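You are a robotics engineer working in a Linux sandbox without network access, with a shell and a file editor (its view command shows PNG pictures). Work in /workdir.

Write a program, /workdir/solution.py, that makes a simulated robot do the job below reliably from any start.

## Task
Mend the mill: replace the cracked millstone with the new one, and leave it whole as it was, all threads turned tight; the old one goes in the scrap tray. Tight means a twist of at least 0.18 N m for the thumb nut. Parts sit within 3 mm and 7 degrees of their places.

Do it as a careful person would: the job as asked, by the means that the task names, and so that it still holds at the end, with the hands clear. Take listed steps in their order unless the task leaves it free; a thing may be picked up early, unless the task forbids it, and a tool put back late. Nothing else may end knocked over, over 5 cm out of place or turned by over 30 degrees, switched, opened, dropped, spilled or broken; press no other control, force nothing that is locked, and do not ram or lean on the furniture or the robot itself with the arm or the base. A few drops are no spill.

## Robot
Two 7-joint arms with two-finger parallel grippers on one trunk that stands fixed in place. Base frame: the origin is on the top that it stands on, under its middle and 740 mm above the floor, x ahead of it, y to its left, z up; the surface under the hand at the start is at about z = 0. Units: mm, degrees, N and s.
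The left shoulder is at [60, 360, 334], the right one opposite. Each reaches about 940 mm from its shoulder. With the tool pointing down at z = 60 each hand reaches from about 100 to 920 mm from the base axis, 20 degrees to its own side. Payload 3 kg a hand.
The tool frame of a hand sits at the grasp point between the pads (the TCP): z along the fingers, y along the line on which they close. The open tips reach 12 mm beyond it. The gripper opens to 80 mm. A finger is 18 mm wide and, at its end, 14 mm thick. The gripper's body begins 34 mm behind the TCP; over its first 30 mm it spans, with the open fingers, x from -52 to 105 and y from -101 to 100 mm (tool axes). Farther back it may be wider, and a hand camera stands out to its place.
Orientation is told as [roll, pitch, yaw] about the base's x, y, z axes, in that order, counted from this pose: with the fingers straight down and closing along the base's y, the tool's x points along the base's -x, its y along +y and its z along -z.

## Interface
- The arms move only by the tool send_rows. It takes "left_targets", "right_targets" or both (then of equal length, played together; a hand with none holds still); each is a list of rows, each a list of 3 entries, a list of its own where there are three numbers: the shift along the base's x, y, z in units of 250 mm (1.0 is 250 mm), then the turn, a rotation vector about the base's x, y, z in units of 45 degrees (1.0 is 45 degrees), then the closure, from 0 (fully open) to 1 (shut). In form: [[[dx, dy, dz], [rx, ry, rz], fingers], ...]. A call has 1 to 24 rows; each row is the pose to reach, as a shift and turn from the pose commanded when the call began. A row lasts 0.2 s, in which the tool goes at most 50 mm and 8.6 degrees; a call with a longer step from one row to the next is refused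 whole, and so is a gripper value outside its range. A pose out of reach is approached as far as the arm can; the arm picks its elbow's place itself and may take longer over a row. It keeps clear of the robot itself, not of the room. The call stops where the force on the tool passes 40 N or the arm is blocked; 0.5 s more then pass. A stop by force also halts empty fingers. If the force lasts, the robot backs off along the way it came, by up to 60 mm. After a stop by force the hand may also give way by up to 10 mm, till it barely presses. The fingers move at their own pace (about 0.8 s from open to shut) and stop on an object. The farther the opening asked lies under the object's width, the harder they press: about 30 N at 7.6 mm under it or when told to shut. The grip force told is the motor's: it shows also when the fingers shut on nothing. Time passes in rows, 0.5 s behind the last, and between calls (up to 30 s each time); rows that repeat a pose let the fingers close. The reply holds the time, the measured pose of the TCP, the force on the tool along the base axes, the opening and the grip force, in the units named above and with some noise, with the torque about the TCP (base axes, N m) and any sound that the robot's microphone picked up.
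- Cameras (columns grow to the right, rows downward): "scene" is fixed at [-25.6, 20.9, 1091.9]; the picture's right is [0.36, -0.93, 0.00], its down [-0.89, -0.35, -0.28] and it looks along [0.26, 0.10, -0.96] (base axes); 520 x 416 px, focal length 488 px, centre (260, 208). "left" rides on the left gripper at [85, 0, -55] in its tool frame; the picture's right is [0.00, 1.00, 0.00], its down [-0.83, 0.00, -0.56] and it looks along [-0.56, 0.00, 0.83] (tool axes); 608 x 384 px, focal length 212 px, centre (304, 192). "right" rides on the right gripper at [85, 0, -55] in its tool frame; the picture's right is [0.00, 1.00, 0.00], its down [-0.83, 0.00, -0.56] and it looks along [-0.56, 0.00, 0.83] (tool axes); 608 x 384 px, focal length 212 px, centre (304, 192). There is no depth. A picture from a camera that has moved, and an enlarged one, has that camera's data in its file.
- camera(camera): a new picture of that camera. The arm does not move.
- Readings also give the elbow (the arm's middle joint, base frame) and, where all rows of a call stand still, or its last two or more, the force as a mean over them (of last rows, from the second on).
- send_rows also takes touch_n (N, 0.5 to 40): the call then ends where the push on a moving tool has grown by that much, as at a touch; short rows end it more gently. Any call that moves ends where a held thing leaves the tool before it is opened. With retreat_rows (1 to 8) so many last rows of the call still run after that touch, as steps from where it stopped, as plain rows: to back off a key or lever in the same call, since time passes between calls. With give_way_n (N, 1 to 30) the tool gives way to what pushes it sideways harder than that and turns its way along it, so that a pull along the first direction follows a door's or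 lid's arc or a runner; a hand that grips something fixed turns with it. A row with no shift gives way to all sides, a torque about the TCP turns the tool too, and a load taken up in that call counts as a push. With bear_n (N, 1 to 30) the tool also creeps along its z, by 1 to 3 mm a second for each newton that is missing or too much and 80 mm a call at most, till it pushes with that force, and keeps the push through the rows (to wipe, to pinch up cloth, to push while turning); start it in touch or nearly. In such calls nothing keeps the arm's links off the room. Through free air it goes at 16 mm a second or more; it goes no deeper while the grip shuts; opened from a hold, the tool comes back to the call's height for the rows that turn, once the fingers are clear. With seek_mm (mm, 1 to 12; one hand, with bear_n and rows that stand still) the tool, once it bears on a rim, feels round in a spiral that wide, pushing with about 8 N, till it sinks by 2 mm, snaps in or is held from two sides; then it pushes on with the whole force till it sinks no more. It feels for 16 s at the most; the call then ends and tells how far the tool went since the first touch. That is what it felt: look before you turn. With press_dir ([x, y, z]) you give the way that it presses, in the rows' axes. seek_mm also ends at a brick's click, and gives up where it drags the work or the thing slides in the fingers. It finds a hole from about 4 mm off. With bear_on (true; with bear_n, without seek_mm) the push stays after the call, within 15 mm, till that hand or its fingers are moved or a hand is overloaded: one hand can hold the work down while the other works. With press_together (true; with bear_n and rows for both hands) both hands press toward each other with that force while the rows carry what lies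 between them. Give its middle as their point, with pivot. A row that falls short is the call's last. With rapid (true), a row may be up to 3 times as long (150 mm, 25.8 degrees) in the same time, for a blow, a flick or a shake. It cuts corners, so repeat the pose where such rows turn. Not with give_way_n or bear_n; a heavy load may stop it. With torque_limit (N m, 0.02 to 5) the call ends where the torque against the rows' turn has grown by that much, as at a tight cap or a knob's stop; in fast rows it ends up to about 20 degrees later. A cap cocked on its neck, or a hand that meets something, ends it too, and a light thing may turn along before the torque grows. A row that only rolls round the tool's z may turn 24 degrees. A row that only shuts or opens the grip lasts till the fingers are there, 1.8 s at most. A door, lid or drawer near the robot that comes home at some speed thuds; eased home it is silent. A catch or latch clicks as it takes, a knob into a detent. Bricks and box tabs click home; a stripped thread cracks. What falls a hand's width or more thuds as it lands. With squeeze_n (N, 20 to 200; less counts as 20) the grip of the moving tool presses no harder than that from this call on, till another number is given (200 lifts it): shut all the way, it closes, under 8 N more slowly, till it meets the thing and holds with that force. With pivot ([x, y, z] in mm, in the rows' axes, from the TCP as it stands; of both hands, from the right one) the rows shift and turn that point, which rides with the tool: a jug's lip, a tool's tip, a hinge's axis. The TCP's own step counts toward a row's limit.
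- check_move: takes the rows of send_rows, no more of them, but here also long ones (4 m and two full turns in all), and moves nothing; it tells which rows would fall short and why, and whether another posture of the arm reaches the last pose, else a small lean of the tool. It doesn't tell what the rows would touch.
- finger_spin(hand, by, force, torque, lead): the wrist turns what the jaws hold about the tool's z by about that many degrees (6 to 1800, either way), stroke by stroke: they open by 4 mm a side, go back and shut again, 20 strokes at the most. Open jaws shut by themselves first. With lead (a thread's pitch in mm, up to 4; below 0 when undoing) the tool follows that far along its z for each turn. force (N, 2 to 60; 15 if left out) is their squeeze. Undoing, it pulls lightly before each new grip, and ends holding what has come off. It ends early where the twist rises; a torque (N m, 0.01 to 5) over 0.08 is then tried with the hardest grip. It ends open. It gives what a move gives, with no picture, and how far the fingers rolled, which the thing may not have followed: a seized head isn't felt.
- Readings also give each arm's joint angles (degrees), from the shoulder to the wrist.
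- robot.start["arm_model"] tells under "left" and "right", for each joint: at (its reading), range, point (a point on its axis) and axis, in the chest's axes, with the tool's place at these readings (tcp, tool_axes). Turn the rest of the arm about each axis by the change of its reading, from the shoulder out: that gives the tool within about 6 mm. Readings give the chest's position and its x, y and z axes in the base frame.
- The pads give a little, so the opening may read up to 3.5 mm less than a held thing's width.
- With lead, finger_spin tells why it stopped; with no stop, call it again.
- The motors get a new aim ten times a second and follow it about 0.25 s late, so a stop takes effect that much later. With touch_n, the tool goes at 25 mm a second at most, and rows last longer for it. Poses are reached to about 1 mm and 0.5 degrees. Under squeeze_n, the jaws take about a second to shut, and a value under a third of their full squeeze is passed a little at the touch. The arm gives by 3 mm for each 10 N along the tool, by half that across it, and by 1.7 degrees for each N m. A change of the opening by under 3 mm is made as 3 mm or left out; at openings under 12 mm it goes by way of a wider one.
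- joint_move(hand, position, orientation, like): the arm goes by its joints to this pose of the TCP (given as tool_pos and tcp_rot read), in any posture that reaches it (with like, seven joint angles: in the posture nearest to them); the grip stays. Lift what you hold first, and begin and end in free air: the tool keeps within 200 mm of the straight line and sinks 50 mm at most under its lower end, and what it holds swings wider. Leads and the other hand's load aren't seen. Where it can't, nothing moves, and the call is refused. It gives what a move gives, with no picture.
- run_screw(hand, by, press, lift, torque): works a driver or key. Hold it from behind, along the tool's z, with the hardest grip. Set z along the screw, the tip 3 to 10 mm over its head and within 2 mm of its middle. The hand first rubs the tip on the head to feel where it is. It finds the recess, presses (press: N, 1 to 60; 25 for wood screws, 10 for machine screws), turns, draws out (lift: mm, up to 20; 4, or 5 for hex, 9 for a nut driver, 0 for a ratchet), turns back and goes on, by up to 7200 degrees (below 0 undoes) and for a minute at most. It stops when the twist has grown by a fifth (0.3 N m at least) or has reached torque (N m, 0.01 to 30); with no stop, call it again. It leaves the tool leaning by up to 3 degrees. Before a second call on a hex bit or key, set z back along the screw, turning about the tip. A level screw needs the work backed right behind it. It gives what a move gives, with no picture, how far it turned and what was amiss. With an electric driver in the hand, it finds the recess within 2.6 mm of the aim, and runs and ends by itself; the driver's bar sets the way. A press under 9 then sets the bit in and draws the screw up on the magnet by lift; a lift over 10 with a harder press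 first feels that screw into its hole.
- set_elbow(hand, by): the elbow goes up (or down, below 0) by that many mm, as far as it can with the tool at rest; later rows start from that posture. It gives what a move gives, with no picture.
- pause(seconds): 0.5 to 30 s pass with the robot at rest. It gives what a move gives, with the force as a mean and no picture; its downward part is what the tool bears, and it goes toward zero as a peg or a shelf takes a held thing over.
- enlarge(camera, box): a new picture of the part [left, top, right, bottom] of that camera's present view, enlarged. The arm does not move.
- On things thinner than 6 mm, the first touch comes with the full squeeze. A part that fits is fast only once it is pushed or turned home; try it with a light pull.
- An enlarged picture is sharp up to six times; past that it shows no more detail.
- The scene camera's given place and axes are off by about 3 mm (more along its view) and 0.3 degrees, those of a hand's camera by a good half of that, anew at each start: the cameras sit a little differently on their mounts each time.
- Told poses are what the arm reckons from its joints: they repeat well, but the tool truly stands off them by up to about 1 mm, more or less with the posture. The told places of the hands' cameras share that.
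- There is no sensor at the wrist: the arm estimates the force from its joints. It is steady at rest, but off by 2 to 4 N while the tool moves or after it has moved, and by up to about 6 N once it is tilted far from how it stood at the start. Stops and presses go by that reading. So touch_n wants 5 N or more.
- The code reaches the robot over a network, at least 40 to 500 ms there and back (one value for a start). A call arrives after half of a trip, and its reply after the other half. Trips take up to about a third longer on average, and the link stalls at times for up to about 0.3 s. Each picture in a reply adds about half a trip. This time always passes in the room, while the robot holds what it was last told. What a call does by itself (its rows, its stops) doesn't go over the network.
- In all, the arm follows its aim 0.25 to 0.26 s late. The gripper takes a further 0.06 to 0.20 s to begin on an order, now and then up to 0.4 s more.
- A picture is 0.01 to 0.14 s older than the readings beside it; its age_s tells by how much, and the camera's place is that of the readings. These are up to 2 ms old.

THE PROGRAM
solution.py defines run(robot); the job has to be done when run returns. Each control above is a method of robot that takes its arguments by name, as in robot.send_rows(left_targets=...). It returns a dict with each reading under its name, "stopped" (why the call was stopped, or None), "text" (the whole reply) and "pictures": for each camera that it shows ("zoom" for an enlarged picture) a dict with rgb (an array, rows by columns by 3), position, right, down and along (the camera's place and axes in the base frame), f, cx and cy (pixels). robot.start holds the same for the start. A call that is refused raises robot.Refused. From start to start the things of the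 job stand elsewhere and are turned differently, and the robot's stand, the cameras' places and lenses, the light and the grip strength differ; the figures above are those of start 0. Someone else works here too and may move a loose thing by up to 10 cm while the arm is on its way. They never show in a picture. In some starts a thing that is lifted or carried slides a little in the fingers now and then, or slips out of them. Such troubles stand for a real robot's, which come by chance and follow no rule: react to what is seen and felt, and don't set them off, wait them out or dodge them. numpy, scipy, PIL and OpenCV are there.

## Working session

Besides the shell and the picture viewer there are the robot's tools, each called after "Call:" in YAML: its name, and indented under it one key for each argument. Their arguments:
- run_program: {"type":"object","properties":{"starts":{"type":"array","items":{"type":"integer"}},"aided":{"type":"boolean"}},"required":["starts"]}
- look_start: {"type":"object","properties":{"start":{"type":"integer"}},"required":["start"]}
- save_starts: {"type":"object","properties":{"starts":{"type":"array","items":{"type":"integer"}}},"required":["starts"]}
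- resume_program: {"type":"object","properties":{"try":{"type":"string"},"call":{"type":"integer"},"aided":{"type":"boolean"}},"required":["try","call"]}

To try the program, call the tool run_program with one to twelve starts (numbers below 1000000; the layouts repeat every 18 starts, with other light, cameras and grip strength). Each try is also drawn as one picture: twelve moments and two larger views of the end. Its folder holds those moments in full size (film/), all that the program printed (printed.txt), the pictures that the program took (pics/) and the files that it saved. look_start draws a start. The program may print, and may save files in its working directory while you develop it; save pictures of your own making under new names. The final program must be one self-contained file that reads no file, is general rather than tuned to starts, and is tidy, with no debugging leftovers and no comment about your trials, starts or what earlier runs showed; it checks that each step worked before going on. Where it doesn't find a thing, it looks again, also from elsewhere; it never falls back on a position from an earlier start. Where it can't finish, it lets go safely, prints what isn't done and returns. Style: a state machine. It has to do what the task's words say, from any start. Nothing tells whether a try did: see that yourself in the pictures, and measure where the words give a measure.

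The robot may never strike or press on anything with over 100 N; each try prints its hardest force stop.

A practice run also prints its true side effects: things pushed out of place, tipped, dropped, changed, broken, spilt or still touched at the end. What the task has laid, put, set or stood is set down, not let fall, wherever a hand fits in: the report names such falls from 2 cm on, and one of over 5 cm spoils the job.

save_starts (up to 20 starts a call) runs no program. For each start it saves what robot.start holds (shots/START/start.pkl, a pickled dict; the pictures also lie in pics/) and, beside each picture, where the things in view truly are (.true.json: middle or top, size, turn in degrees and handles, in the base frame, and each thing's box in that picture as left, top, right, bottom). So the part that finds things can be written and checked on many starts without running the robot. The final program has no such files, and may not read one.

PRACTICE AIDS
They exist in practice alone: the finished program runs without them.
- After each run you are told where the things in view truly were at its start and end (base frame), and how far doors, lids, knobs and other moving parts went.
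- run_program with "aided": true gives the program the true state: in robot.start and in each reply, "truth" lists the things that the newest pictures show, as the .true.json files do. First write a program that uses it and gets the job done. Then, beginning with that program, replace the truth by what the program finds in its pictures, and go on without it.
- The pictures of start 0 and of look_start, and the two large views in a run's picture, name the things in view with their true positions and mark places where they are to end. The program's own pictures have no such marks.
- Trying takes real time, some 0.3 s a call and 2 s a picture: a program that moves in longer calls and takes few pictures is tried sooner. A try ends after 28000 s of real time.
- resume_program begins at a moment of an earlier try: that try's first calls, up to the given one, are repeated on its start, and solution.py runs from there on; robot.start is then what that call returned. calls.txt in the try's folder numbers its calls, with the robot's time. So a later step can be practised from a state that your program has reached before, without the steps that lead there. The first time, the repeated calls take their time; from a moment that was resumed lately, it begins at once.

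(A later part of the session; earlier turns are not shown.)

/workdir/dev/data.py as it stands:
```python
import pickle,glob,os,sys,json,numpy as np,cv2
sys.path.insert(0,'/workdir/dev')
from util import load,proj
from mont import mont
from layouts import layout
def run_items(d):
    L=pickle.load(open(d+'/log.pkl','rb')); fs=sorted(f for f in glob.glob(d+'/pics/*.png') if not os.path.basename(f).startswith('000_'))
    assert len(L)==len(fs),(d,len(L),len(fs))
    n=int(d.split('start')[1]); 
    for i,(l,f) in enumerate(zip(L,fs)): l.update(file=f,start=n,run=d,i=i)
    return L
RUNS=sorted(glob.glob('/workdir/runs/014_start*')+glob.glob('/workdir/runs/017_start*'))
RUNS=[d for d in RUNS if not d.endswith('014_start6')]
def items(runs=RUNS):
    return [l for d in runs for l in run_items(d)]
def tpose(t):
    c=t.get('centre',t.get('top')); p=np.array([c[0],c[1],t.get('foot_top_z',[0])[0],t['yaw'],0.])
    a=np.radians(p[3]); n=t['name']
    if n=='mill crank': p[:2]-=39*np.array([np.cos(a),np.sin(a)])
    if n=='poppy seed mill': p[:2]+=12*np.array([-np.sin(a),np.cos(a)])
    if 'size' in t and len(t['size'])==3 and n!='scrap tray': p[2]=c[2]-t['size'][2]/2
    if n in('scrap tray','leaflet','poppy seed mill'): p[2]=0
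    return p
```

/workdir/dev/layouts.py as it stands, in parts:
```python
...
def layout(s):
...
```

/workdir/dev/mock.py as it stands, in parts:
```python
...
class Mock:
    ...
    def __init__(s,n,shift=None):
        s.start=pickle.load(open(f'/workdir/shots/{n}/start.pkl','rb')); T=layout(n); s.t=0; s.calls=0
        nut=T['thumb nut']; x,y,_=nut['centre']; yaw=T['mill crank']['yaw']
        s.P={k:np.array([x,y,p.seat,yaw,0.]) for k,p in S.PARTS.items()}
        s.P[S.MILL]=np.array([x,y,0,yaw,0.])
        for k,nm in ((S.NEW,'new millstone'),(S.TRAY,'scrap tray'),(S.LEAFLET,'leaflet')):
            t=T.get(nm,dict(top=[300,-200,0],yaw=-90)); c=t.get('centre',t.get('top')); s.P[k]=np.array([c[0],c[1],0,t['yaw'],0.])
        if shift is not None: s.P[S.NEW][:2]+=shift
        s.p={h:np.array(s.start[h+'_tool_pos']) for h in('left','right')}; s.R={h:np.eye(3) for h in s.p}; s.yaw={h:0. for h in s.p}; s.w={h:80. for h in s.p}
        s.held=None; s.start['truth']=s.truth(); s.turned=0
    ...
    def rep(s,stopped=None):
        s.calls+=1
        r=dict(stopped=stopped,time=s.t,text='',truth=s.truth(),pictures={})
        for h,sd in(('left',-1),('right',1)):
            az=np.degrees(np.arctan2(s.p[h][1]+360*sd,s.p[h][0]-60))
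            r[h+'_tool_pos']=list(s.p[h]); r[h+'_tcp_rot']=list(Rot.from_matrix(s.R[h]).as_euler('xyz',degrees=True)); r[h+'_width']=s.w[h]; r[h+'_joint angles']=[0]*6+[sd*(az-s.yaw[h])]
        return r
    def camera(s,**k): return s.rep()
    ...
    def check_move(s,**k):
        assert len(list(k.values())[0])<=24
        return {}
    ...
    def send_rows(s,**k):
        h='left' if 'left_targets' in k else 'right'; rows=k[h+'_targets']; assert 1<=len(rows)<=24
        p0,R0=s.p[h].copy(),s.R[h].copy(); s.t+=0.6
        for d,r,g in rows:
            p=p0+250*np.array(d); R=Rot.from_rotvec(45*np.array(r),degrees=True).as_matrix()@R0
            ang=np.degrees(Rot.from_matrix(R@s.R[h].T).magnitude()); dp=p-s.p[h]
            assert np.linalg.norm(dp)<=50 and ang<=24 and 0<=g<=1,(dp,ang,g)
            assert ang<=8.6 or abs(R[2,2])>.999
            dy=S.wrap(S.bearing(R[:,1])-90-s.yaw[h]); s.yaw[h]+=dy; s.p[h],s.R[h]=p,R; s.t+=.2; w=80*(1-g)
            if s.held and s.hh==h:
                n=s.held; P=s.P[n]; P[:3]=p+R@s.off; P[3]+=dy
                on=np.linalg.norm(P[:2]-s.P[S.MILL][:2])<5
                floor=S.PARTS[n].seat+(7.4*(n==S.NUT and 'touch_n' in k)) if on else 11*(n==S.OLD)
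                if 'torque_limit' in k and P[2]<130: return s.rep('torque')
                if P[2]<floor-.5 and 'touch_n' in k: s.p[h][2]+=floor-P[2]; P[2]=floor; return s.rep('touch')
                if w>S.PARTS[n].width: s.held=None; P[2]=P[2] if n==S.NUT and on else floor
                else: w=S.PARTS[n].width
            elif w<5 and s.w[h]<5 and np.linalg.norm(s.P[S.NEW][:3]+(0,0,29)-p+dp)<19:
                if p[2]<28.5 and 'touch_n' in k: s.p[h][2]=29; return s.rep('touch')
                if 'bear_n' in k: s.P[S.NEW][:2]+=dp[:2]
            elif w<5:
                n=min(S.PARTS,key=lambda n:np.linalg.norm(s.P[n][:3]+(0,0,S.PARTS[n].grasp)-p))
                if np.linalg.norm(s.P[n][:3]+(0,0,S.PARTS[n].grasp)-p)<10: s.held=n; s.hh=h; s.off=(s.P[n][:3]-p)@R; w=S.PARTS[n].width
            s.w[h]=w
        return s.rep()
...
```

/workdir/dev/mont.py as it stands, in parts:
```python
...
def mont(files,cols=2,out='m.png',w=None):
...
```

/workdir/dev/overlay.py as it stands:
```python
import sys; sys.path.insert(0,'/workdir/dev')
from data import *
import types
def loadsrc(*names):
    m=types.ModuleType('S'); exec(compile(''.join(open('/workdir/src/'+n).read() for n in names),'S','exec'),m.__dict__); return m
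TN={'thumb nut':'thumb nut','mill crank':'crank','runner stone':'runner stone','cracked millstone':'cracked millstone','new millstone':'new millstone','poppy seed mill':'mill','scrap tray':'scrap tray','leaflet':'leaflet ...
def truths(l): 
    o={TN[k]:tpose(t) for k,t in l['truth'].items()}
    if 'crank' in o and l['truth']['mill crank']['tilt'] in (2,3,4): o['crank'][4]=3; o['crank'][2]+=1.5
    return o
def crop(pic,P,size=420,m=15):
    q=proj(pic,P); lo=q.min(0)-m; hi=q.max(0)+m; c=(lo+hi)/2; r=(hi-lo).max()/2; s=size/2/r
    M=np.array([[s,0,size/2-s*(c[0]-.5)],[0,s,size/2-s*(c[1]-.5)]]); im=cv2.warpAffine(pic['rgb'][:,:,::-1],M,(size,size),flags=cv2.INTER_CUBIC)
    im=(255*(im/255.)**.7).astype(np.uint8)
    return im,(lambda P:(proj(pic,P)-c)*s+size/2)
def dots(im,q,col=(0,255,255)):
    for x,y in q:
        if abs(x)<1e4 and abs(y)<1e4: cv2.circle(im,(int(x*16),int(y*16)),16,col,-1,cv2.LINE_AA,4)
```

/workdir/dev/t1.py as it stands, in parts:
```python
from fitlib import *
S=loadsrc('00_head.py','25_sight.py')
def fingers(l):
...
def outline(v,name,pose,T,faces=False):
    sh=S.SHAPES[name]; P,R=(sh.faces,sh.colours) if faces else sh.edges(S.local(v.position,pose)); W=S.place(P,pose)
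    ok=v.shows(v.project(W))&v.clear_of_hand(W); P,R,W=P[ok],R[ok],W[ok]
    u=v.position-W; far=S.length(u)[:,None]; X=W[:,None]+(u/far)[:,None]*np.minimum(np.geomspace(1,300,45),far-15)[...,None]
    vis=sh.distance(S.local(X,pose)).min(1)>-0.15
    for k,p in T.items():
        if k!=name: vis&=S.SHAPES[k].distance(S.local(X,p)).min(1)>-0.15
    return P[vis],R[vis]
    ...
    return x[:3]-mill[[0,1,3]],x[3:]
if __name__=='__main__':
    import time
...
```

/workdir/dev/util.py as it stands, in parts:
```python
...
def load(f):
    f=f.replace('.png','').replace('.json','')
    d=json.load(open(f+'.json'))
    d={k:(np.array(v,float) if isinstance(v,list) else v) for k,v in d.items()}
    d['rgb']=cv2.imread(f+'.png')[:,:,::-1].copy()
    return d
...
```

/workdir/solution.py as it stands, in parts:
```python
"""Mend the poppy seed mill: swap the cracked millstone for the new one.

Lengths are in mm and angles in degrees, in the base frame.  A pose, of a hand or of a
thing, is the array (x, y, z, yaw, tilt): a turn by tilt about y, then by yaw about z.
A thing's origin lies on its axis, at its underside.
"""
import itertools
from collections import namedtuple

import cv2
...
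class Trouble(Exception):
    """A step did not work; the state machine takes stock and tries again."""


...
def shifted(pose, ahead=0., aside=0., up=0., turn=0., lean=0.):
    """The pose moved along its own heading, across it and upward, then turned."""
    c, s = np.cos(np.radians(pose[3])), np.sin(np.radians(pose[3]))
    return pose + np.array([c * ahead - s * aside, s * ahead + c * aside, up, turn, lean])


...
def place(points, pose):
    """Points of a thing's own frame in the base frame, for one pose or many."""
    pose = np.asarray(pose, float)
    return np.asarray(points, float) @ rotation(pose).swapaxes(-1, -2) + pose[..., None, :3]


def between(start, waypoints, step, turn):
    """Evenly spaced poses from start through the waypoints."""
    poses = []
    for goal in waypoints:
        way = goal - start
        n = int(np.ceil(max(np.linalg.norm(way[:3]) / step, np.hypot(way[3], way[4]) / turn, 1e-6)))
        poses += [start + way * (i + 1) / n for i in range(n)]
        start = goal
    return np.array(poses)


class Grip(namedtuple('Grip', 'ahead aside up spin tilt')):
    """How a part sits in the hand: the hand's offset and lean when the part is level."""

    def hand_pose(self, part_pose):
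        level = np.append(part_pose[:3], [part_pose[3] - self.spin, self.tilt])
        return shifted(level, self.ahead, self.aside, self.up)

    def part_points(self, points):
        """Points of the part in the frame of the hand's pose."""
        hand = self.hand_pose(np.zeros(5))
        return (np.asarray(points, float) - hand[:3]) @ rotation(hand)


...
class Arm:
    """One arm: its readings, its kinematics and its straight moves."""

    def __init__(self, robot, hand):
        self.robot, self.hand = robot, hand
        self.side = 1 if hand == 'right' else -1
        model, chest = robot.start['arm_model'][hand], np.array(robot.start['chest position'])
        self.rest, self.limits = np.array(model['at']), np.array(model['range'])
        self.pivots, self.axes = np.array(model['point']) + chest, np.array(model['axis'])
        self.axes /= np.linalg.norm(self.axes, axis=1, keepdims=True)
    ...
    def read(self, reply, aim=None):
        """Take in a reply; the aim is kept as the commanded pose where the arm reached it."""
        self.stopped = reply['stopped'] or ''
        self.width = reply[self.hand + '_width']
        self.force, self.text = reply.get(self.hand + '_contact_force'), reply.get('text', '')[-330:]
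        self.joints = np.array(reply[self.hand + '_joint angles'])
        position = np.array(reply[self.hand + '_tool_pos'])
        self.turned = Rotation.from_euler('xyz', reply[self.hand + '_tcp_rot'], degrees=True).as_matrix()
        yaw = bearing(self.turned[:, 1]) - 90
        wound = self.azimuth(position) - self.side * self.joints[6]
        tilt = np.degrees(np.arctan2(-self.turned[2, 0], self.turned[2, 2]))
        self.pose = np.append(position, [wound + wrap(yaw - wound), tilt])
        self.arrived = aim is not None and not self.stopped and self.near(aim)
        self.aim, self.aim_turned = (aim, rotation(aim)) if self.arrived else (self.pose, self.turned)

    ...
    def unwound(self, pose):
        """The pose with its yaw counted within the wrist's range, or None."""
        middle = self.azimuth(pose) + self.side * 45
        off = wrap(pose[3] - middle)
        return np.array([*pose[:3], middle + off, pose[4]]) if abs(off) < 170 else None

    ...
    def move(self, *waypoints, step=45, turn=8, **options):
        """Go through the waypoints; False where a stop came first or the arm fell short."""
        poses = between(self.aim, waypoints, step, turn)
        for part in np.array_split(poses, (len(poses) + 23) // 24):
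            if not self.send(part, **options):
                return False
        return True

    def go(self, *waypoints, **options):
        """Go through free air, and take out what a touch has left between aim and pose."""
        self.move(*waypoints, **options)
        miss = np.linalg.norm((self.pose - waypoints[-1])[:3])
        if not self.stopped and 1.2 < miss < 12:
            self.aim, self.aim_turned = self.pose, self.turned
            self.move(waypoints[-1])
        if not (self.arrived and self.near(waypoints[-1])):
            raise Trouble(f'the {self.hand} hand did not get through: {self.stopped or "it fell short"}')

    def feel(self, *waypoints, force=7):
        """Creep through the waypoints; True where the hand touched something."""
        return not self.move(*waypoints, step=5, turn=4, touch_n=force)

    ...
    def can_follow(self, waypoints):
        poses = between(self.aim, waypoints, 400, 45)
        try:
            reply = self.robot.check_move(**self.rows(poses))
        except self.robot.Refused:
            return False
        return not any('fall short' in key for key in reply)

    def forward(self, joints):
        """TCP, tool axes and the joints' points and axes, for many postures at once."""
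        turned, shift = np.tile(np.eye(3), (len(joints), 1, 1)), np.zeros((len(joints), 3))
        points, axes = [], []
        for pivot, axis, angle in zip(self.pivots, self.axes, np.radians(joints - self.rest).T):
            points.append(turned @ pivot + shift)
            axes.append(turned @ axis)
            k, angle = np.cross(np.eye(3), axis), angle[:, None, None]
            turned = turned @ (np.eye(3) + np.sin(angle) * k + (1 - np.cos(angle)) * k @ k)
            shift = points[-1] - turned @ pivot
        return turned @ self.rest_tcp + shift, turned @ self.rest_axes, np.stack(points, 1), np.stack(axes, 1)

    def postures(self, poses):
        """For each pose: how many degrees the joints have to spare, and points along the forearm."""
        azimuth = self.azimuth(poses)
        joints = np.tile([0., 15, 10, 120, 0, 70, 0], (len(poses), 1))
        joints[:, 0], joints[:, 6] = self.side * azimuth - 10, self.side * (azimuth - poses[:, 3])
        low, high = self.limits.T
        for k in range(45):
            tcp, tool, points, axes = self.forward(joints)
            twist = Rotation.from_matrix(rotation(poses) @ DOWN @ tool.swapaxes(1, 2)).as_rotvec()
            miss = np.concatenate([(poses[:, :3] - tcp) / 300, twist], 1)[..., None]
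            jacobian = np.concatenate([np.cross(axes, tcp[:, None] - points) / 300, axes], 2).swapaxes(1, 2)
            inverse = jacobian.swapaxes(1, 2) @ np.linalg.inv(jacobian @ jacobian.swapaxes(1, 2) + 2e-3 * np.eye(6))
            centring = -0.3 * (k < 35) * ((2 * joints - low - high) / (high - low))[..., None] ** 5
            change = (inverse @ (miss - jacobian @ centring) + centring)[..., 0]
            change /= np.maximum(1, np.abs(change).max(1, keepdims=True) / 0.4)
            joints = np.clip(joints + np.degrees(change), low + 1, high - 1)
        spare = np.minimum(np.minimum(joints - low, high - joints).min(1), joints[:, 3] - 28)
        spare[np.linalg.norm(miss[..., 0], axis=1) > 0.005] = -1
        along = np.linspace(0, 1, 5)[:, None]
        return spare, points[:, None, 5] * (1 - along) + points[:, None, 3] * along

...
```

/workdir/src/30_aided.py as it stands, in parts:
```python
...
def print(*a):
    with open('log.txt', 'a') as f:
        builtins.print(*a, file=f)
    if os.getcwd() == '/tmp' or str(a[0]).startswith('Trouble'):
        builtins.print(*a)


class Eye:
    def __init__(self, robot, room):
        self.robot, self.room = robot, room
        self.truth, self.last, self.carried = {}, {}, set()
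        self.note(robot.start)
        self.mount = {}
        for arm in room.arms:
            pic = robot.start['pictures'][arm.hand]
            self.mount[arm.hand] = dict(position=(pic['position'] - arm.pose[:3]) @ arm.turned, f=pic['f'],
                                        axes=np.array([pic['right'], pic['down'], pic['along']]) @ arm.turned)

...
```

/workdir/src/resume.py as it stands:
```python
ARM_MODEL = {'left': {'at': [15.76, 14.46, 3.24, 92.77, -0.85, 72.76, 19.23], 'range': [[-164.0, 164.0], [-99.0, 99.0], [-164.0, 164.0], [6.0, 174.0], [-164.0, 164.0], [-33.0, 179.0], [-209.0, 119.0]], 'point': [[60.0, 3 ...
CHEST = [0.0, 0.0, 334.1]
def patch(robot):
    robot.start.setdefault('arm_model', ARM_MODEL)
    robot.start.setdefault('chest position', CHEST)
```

View /workdir/m.png

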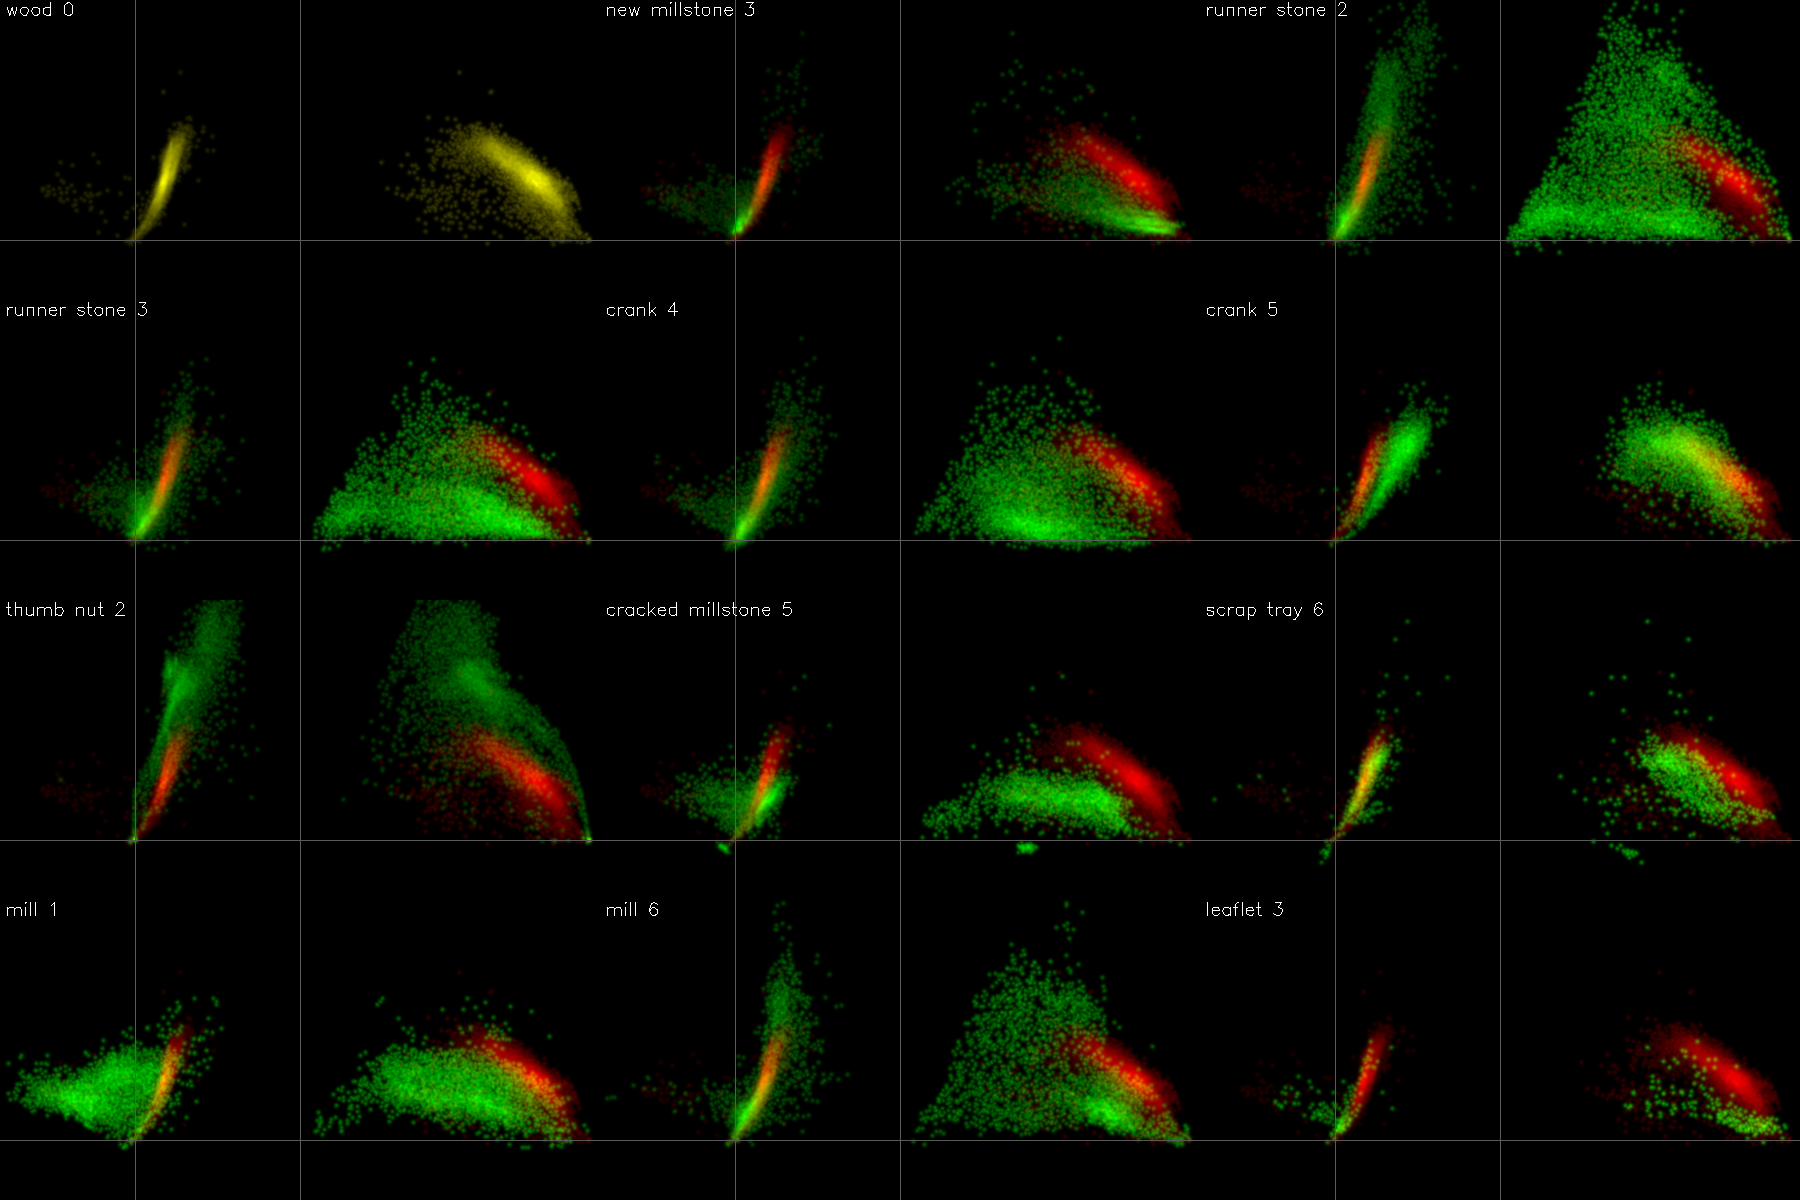

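```bash
cd /workdir && cat > src/00_head.py <<'E'
"""Mend the poppy seed mill: swap the cracked millstone for the new one.

The right arm does the work.  It finds every thing by fitting its shape to the pictures of
the hand's camera, and plans each move against the shapes that it has found.

Lengths are in mm and angles in degrees, in the base frame.  A pose, of a hand or of a thing,
is the array (x, y, z, yaw, tilt, spin): a turn by spin about z, by tilt about y, then by yaw
about z.  A thing's origin lies on its axis, at its underside.  A hand has no spin.
"""
import itertools
from collections import namedtuple

import cv2
import numpy as np
from scipy import ndimage, optimize
from scipy.spatial.transform import Rotation


class Trouble(Exception):
    """A step did not work; the state machine takes stock and tries again."""


# ---------------------------------------------------------------- Geometry

def wrap(angle, period=360):
    return (np.asarray(angle) + period / 2) % period - period / 2


def bearing(v):
    return np.degrees(np.arctan2(v[..., 1], v[..., 0]))


def length(v):
    return np.linalg.norm(v, axis=-1)


def apart(a, b):
    """The level distance between two places."""
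    return length(a[..., :2] - b[..., :2])


def ramp(value, low, high):
    return np.clip((value - low) / (high - low), 0, 1)


def grid(*axes):
    """All combinations of the values, one to a row."""
    return np.stack(np.meshgrid(*axes, indexing='ij'), -1).reshape(-1, len(axes)).astype(float)


def at(xy, z=0., yaw=0., tilt=0., spin=0.):
    """A pose, or many, from its figures."""
    xy = np.asarray(xy, float)
    return np.stack(np.broadcast_arrays(xy[..., 0], xy[..., 1], z, yaw, tilt, spin), -1)


def shifted(pose, ahead=0., aside=0., up=0., turn=0., lean=0., spin=0.):
    """The pose moved along its own heading, across it and upward, then turned."""
    c, s = np.cos(np.radians(pose[..., 3])), np.sin(np.radians(pose[..., 3]))
    return pose + np.stack(np.broadcast_arrays(c * ahead - s * aside, s * ahead + c * aside, up, turn, lean, spin), -1)


def rotation(pose):
    angles = np.radians(np.moveaxis(pose[..., 3:], -1, 0))
    (c, ct, cs), (s, st, ss) = np.cos(angles), np.sin(angles)
    rows = [c * ct * cs - s * ss, -c * ct * ss - s * cs, c * st,
            s * ct * cs + c * ss, c * cs - s * ct * ss, s * st,
            -st * cs, st * ss, ct]
    return np.stack(rows, -1).reshape(pose.shape[:-1] + (3, 3))


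def place(points, pose):
    """Points of a thing's own frame in the base frame, for one pose or many."""
    return np.asarray(points, float) @ rotation(pose).swapaxes(-1, -2) + pose[..., None, :3]


def local(points, pose):
    """Points of the base frame in a thing's own frame."""
    return (points - pose[:3]) @ rotation(pose)


def heading(pose):
    """Where the x of an upright thing points."""
    return pose[..., 3] + pose[..., 5]


def upright(pose):
    return abs(wrap(pose[4])) < 7


def between(start, waypoints, step, turn):
    """Evenly spaced poses from start through the waypoints."""
    poses = []
    for goal in waypoints:
        way = goal - start
        n = int(np.ceil(max(length(way[:3]) / step, length(way[3:]) / turn, 1e-6)))
        poses += [start + way * (i + 1) / n for i in range(n)]
        start = goal
    return np.array(poses)


def outside(a, b):
    """The distance from a corner, given those from its two faces."""
    return np.hypot(np.maximum(a, 0), np.maximum(b, 0)) + np.minimum(np.maximum(a, b), 0)


class Solid(namedtuple('Solid', 'colour x bottom top low high')):
    """A body between two level sections (y, half length, half width, rounding).

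    Without a colour it is a hollow: open at the top, and right through if it begins at 0.
    """

    def section(self, z):
        share = ramp(z, self.bottom, self.top)
        return [low + (high - low) * share if high != low else low for low, high in zip(self.low, self.high)]

    def distance(self, points):
        x, y, z = np.moveaxis(points, -1, 0)
        middle, along, across, radius = self.section(z)
        slant = np.hypot(1, np.abs(np.subtract(self.high, self.low)).sum() / (self.top - self.bottom))
        side = (outside(np.abs(x - self.x) - along, np.abs(y - middle) - across) - radius) / slant
        if self.colour:
            return outside(side, np.maximum(self.bottom - z, z - self.top))
        return outside(side, self.bottom - z) if self.bottom else side

    def rim(self, z, spacing, inset=0.):
        """Evenly spaced points round the section at a height, and the way that the rim runs at each."""
        middle, along, across, radius = self.section(z)
        angles = np.radians(np.arange(0.5, 361))
        ring = np.stack([np.cos(angles), np.sin(angles)], 1)
        ring = (np.sign(ring) * (along, across) + radius * ring) * (1 - inset) + (self.x, middle)
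        run = np.append(0, np.cumsum(length(np.diff(ring, axis=0))))
        count = max(8, int(run[-1] / spacing))
        stops = (np.arange(count) + 0.5) * run[-1] / count
        points, ahead = (np.stack([np.interp(stop, run, ring[:, 0]), np.interp(stop, run, ring[:, 1]), 0 * stop + z], 1)
                         for stop in (stops, stops + 0.1))
        return points, (ahead - points) * 10


def drum(colour, radius, bottom, top, x=0, top_radius=None):
    return Solid(colour, x, bottom, top, (0, 0, 0, radius), (0, 0, 0, top_radius or radius))


def block(colour, along, across, bottom, top, x=0, y=0):
    return Solid(colour, x, bottom, top, (y, along / 2, across / 2, 0), (y, along / 2, across / 2, 0))


class Shape:
    """A thing made of solids, which are added and hollowed out in their order."""

    def __init__(self, spacing, *solids):
        self.spacing, self.solids = spacing, solids
        self.rims, self.runs = self.on_surface([solid.rim(z, spacing) for solid in solids for z in (solid.bottom, solid.top)])
        self.faces, self.colours = self.on_surface([face for solid in solids for face in self.faces_of(solid)])
        self.rings = [[solid.rim(z, spacing / 6)[0] for z in (solid.bottom, solid.top)] for solid in solids if solid.colour]
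        self.hull = np.vstack([solid.rim(z, 12)[0] for solid in solids if solid.colour for z in (solid.bottom, solid.top)])
        self.middle = (self.rims.min(0) + self.rims.max(0)) / 2
        self.radius = length(self.rims - self.middle).max()

    def faces_of(self, solid):
        rings = list(itertools.product((solid.bottom, solid.top), (0.2, 0.45)))
        for z, inset in rings + [((solid.bottom + solid.top) / 2, 0)] * bool(solid.colour):
            points, _ = solid.rim(z, 2 * self.spacing, inset)
            yield points, np.full(len(points), solid.colour or self.solids[0].colour)

    def on_surface(self, samples):
        points, notes = map(np.concatenate, zip(*samples))
        real = np.abs(self.distance(points)) < 0.3
        return points[real], notes[real]

    def distance(self, points):
        nearest = np.inf
        for solid in self.solids:
            gap = solid.distance(points)
            nearest = np.minimum(nearest, gap) if solid.colour else np.maximum(nearest, -gap)
        return nearest

    def edges(self, eye):
        """Points on the rims and on the flanks that bound the solids as seen from the eye, and their runs."""
        points, runs = [self.rims], [self.runs]
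        for (low, high), pick in itertools.product(self.rings, (np.argmin, np.argmax)):
            toward = bearing(low.mean(0) - eye)
            foot, head = (ring[pick(wrap(bearing(ring - eye) - toward))] for ring in (low, high))
            count = int(length(head - foot) / self.spacing)
            if count and apart(head, foot) < 0.6 * (head - foot)[2]:
                points.append(foot + (head - foot) * (np.arange(count)[:, None] + 0.5) / count)
                runs.append(np.tile((head - foot) / length(head - foot), (count, 1)))
        return np.vstack(points), np.vstack(runs)

    def resting(self, poses, height=0.):
        """The poses, raised or lowered till the thing touches a level surface."""
        return shifted(poses, up=height - place(self.hull, poses)[..., 2].min(-1))


# ---------------------------------------------------------------- The things of the job

NUT, CRANK, RUNNER, OLD, NEW = 'thumb nut', 'crank', 'runner stone', 'cracked millstone', 'new millstone'
MILL, SPINDLE, TRAY, LEAFLET = 'mill', 'spindle', 'scrap tray', 'leaflet'
WOOD, GREEN, BRASS, GREY, BLACK, BROWN, RUSSET, DULL = range(8)

SPINDLE_TOP, PAN_FLOOR, TRAY_FLOOR = 150, 48.6, 4
PITCH = 1.25            # of the spindle's thread
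THREAD = 7.4            # how far the nut travels on it
TWIST = 0.3             # N m that the nut is tightened with
STONE_TILT = 45         # lean of the hand that lets the spindle pass between palm and camera

PAN = Shape(6, drum(GREEN, 65, 0, 14), drum(GREEN, 45, 14, 44), drum(GREEN, 70.6, 44, 59.5),
            block(GREEN, 25, 28, 45, 57, y=-79), block(None, 20, 34, 48, 60, y=-79),
            drum(None, 66, PAN_FLOOR, 59.5, top_radius=67.1))
SHAPES = {
    MILL: Shape(6, *PAN.solids, drum(GREEN, 21, 48, 64), drum(DULL, 4, 64, SPINDLE_TOP - 0.5)),
    OLD: Shape(3, drum(BROWN, 29, 0, 16), block(None, 16.5, 16.5, 0, 16)),
    NEW: Shape(3, drum(GREY, 29, 0, 16), block(None, 16.5, 16.5, 0, 16)),
    RUNNER: Shape(3, drum(DULL, 29, 0, 16), drum(DULL, 22, 16, 35, top_radius=29), drum(None, 20.5, 16.5, 35, top_radius=27.5),
                  drum(BRASS, 11, 16, 40), block(BRASS, 14, 14, 40, 53), drum(None, 4.5, 0, 53)),
    CRANK: Shape(3, drum(BLACK, 14.8, 0, 13.6), block(BLACK, 76, 13, 0, 8, x=50), drum(RUSSET, 11, 12, 40, x=82),
                 block(None, 15, 15, 0, 13.6)),
    NUT: Shape(2, drum(BRASS, 12, 0, 8), drum(BRASS, 14.7, 8, 22), drum(None, 4.2, 0, 22)),
    TRAY: Shape(8, Solid(DULL, 0, 0, 29, (0, 58, 43, 10), (0, 58, 43, 12)),
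                Solid(None, 0, TRAY_FLOOR, 29, (0, 53, 40, 9), (0, 58, 43, 9.5))),
    LEAFLET: Shape(16, Solid(DULL, 0, 0, 257, (0, 211, 96, 0), (-47, 211, 1, 0))),
}

# seat: height of the underside on the mill; grasp: height of the TCP over the underside;
# width: across the jaws; period: turn after which the part fits again (0: any turn).
Part = namedtuple('Part', 'seat grasp width period')
PARTS = {
    OLD: Part(64, 16.5, 58, 90),
    NEW: Part(64, 16.5, 58, 90),
    RUNNER: Part(80, 54, 14, 90),
    CRANK: Part(120, 14.5, 30, 360),
    NUT: Part(134, 21, 30, 0),
}


class Grip(namedtuple('Grip', 'ahead aside up spin tilt width')):
    """How a part sits in the hand: the hand's offset and lean when the part is level."""

    @classmethod
    def of(cls, hand, part, width):
        """From the poses of hand and part, which share their yaw."""
        return cls(*local(hand[:3], at(part, *part[2:5])), part[5], hand[4] - part[4], width)

    @property
    def opening(self):
        """Of the jaws on the way in."""
        return min(80, self.width + 22)

    def hand_pose(self, part):
        frame = at(part, part[2], heading(part) - self.spin, part[4])
        point = place([self[:3]], frame)[0]
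        return at(point, point[2], frame[3], part[4] + self.tilt)

    def part_pose(self, hand):
        frame = shifted(hand, lean=-self.tilt)
        point = place([np.negative(self[:3])], frame)[0]
        return at(point, point[2], frame[3], frame[4], self.spin)


def plain_grip(name, spin, tilt=0):
    """The grip that puts the middle of the pads on an upright part."""
    return Grip(4 * np.sin(np.radians(tilt)), 0, PARTS[name].grasp, spin, tilt, PARTS[name].width)


E
cat > src/10_arm.py <<'E'
# ---------------------------------------------------------------- The arm

class Arm:
    """One arm: its readings, its kinematics and its straight moves."""

    DOWN = np.diag([-1., 1., -1.])

    def __init__(self, robot, hand):
        self.robot, self.hand = robot, hand
        self.side = 1 if hand == 'right' else -1
        model, chest = robot.start['arm_model'][hand], np.array(robot.start['chest position'])
        self.rest, self.limits = np.array(model['at']), np.array(model['range'])
        self.pivots, self.axes = np.array(model['point']) + chest, np.array(model['axis'])
        self.axes /= length(self.axes)[:, None]
        self.rest_tcp = np.array(model['tcp']) + chest
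        self.rest_axes = Rotation.from_matrix(np.array(model['tool_axes']).T).as_matrix()
        self.shoulder = self.pivots[0]
        self.opening = 80.
        self.held = self.grip = None
        self.read(robot.start)

    def read(self, reply, aim=None):
        """Take in a reply; the aim is kept as the commanded pose where the arm reached it."""
        self.stopped = reply['stopped'] or ''
        self.width = reply[self.hand + '_width']
        position = np.array(reply[self.hand + '_tool_pos'])
        self.turned = Rotation.from_euler('xyz', reply[self.hand + '_tcp_rot'], degrees=True).as_matrix()
        wound = self.azimuth(position) - self.side * reply[self.hand + '_joint angles'][6]
        yaw = wound + wrap(bearing(self.turned[:, 1]) - 90 - wound)
        self.pose = at(position, position[2], yaw, np.degrees(np.arctan2(-self.turned[2, 0], self.turned[2, 2])))
        self.arrived = aim is not None and not self.stopped and self.near(aim)
        self.aim, self.aim_turned = (aim, rotation(aim)) if self.arrived else (self.pose, self.turned)

    def near(self, pose):
        miss = self.pose - pose
        return length(miss[:3]) < 3.5 and length(miss[3:]) < 2.5

    def holds(self):
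        return bool(self.held) and self.width > self.grip.width - 4.5 and 'left the tool' not in self.stopped

    def azimuth(self, point):
        return bearing(point[..., :2] - self.shoulder[:2])

    def unwound(self, pose):
        """The pose with its yaw counted within the wrist's range, or None."""
        middle = self.azimuth(pose) + self.side * 45
        off = wrap(pose[3] - middle)
        return at(pose, pose[2], middle + off, pose[4]) if abs(off) < 170 else None

    def rows(self, poses):
        rows, last = [], np.zeros(3)
        for pose in poses:
            turn = Rotation.from_matrix(rotation(pose) @ self.aim_turned.T).as_rotvec(degrees=True)
            if turn @ last < -90 ** 2 / 2:
                turn *= 1 - 360 / length(turn)
            rows.append([((pose[:3] - self.aim[:3]) / 250).tolist(), (turn / 45).tolist(), 1 - self.opening / 80])
            last = turn
        return {self.hand + '_targets': rows}

    def send(self, poses, **options):
        self.read(self.robot.send_rows(**self.rows(poses), **options), poses[-1])
        if self.held and not self.holds():
            raise Trouble(f'the {self.held} slipped out of the fingers')
        return self.arrived

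    def move(self, *waypoints, step=45, turn=8, **options):
        """Go through the waypoints; False where a stop came first or the arm fell short."""
        poses = between(self.aim, waypoints, step, turn)
        return all(self.send(part, **options) for part in np.array_split(poses, (len(poses) + 23) // 24))

    def go(self, *waypoints, **options):
        """Go through free air, and take out what a touch has left between aim and pose."""
        self.move(*waypoints, **options)
        if not self.stopped and 1.2 < length((self.pose - waypoints[-1])[:3]) < 12:
            self.aim, self.aim_turned = self.pose, self.turned
            self.move(waypoints[-1])
        if not (self.arrived and self.near(waypoints[-1])):
            raise Trouble(f'the {self.hand} hand did not get through: {self.stopped or "it fell short"}')

    def feel(self, *waypoints, force=7):
        """Creep through the waypoints; True where the hand touched something."""
        return not self.move(*waypoints, step=4, turn=4, touch_n=force)

    def jaws(self, opening):
        self.opening = float(np.clip(opening, 0, 80))
        self.send([self.aim])

    def release(self):
        self.held = self.grip = None
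        self.jaws(self.width + 14)

    def can_follow(self, waypoints):
        try:
            reply = self.robot.check_move(**self.rows(between(self.aim, waypoints, 400, 45)))
        except self.robot.Refused:
            return False
        return not any('fall short' in key for key in reply)

    def forward(self, joints):
        """TCP, tool axes and the joints' points and axes, for many postures at once."""
        turned, shift = np.tile(np.eye(3), (len(joints), 1, 1)), np.zeros((len(joints), 3))
        points, axes = [], []
        for pivot, axis, angle in zip(self.pivots, self.axes, np.radians(joints - self.rest).T):
            points.append(turned @ pivot + shift)
            axes.append(turned @ axis)
            k, angle = np.cross(np.eye(3), axis), angle[:, None, None]
            turned = turned @ (np.eye(3) + np.sin(angle) * k + (1 - np.cos(angle)) * k @ k)
            shift = points[-1] - turned @ pivot
        return turned @ self.rest_tcp + shift, turned @ self.rest_axes, np.stack(points, 1), np.stack(axes, 1)

    def postures(self, poses):
        """For each pose: how many degrees the joints have to spare, and points along the forearm."""
        azimuth = self.azimuth(poses)
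        joints = np.tile([0., 15, 10, 120, 0, 70, 0], (len(poses), 1))
        joints[:, 0], joints[:, 6] = self.side * azimuth - 10, self.side * (azimuth - poses[:, 3])
        low, high = self.limits.T
        for k in range(45):
            tcp, tool, points, axes = self.forward(joints)
            twist = Rotation.from_matrix(rotation(poses) @ self.DOWN @ tool.swapaxes(1, 2)).as_rotvec()
            miss = np.concatenate([(poses[:, :3] - tcp) / 300, twist], 1)[..., None]
            jacobian = np.concatenate([np.cross(axes, tcp[:, None] - points) / 300, axes], 2).swapaxes(1, 2)
            inverse = jacobian.swapaxes(1, 2) @ np.linalg.inv(jacobian @ jacobian.swapaxes(1, 2) + 2e-3 * np.eye(6))
            centring = -0.3 * (k < 35) * ((2 * joints - low - high) / (high - low))[..., None] ** 5
            change = (inverse @ (miss - jacobian @ centring) + centring)[..., 0]
            change /= np.maximum(1, np.abs(change).max(1, keepdims=True) / 0.4)
            joints = np.clip(joints + np.degrees(change), low + 1, high - 1)
        spare = np.minimum(np.minimum(joints - low, high - joints).min(1), joints[:, 3] - 28)
        spare[length(miss[..., 0]) > 0.005] = -1
        along = np.linspace(0, 0.5, 3)[:, None]
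        return spare, points[:, None, 5] * (1 - along) + points[:, None, 3] * along


def finger_spheres(opening):
    """Spheres (x, y, z, radius) that cover fingers and palm, in the frame of the hand's pose."""
    fingers = [(0, side * (opening / 2 + out), z, radius) for side in (-1, 1)
               for out, z, radius in ((8, -5, 10), (8, 3, 10), (11, 13, 11), (15, 24, 13), (19, 36, 14))]
    return np.array(fingers + [(0, y, 52, 19) for y in np.linspace(-85, 85, 11)])


def hand_spheres(opening):
    """The same for the whole hand, with its camera and the wrist."""
    body = [(0, y, 82, 28) for y in np.linspace(-76, 76, 6)]
    rest = [(37, 0, 61, 22), (-93, 0, 66, 25), (-55, 0, 82, 16), (0, 0, 135, 48), (0, 0, 180, 50), (0, 0, 225, 50)]
    return np.vstack([finger_spheres(opening), body, rest])


def load_spheres(name, grip):
    """Points on a held part, as spheres without a radius."""
    return np.pad(place(SHAPES[name].hull, grip.part_pose(np.zeros(6))), ((0, 0), (0, 1)))


E
cat > src/20_room.py <<'E'
# ---------------------------------------------------------------- What stands where

# poses: from a pose in free air to the pose of the work; spheres: the hand and its load.
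Option = namedtuple('Option', 'cost poses spheres grip')


class Room:
    """The poses of the things, and how much room a hand has among them."""

    CELL, CORNER, CELLS = 10, np.array([-300, -800]), (130, 170)
    ARM_BASE = Shape(40, drum(DULL, 88, 0, 400))
    POLE = Shape(40, drum(BLACK, 62, 0, 70, x=-10), drum(BLACK, 45, 0, 1100, x=-10))

    def __init__(self, arms):
        self.fixtures = [(self.ARM_BASE, at(arm.shoulder)) for arm in arms] + [(self.POLE, np.zeros(6))]
        self.poses = {}
        self.headings = dict.fromkeys(PARTS, 0.)
        self.bare = np.zeros(self.CELLS, bool)
        self.to_edge = np.full(self.CELLS, 1e3)

    def cells(self):
        return at(self.CORNER + self.CELL * np.stack(np.indices(self.CELLS), -1))[..., :3]

    def add_bare(self, seen):
        """Note where bare table was seen; a hand stays within its outline, clear of the walls."""
        self.bare |= ndimage.binary_opening(seen, iterations=2)
        labels, count = ndimage.label(self.bare)
        if count:
            largest = np.argwhere(labels == 1 + np.argmax(np.bincount(labels.ravel())[1:]))
            outline = np.zeros(self.CELLS, np.uint8)
            cv2.fillConvexPoly(outline, cv2.convexHull(largest[:, ::-1].astype(np.int32)), 1)
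            self.to_edge = self.CELL * ndimage.distance_transform_edt(outline)

    def inside(self, points):
        """How far the points lie within the table's outline."""
        index = np.clip(np.round((points[..., :2] - self.CORNER) / self.CELL).astype(int), 0, np.array(self.CELLS) - 1)
        return self.to_edge[index[..., 0], index[..., 1]]

    def seat(self, name, turn=0.):
        """The pose of a part on the mill, turned as it was found there."""
        mill = self.poses[MILL]
        return at(mill, PARTS[name].seat, mill[3] + self.headings[name] + turn)

    def stack(self):
        """The parts that the spindle runs through, from the bottom up."""
        names = [name for name, pose in self.poses.items()
                 if name in PARTS and apart(pose, self.poses[MILL]) < 12 and 55 < pose[2] < SPINDLE_TOP and abs(pose[4]) < 45]
        return sorted(names, key=lambda name: self.poses[name][2])

    def seated(self, name):
        pose, seat = self.poses[name], self.seat(name)
        askew = name != NUT and abs(wrap(heading(pose) - heading(seat), PARTS[name].period)) > 5
        return apart(pose, seat) < 3 and -3 < pose[2] - seat[2] < 3 + THREAD * (name == NUT) and upright(pose) and not askew

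    def on_table(self, name):
        pose = self.poses[name]
        return upright(pose) and pose[2] < 3

    def scrapped(self):
        pose = self.poses[OLD]
        middle = local(place([SHAPES[OLD].middle], pose)[0], self.poses[TRAY])
        return np.all(np.abs(middle) < (45, 30, 18))

    def move_mill(self, pose):
        for name in self.stack():
            self.poses[name] = self.poses[name] + at(pose - self.poses[MILL])
        self.poses[MILL] = pose

    def distance(self, points, skip=(), reach=90):
        """From each point to the nearest thing; exact where that is within reach."""
        things = [(PAN if name == MILL and SPINDLE in skip else SHAPES[name], pose)
                  for name, pose in self.poses.items() if name not in skip]
        nearest = np.full(points.shape[:-1], 1e3)
        for shape, pose in things + self.fixtures:
            gap = length(points - place([shape.middle], pose)[0]) - shape.radius
            close = gap < reach
            if close.any():
                gap[close] = shape.distance(local(points[close], pose))
            nearest = np.minimum(nearest, gap)
        return nearest

    def clearance(self, poses, spheres, skip=()):
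        """For each pose, the gap between the spheres and all else; fingers and load may near the table."""
        points, radii = place(spheres[:, :3], poses), spheres[:, 3]
        over_table = np.where((spheres[:, 2] > 30) & (radii > 0), points[..., 2], 1e3)
        return (np.min([self.distance(points, skip), self.inside(points), over_table], 0) - radii).min(-1)

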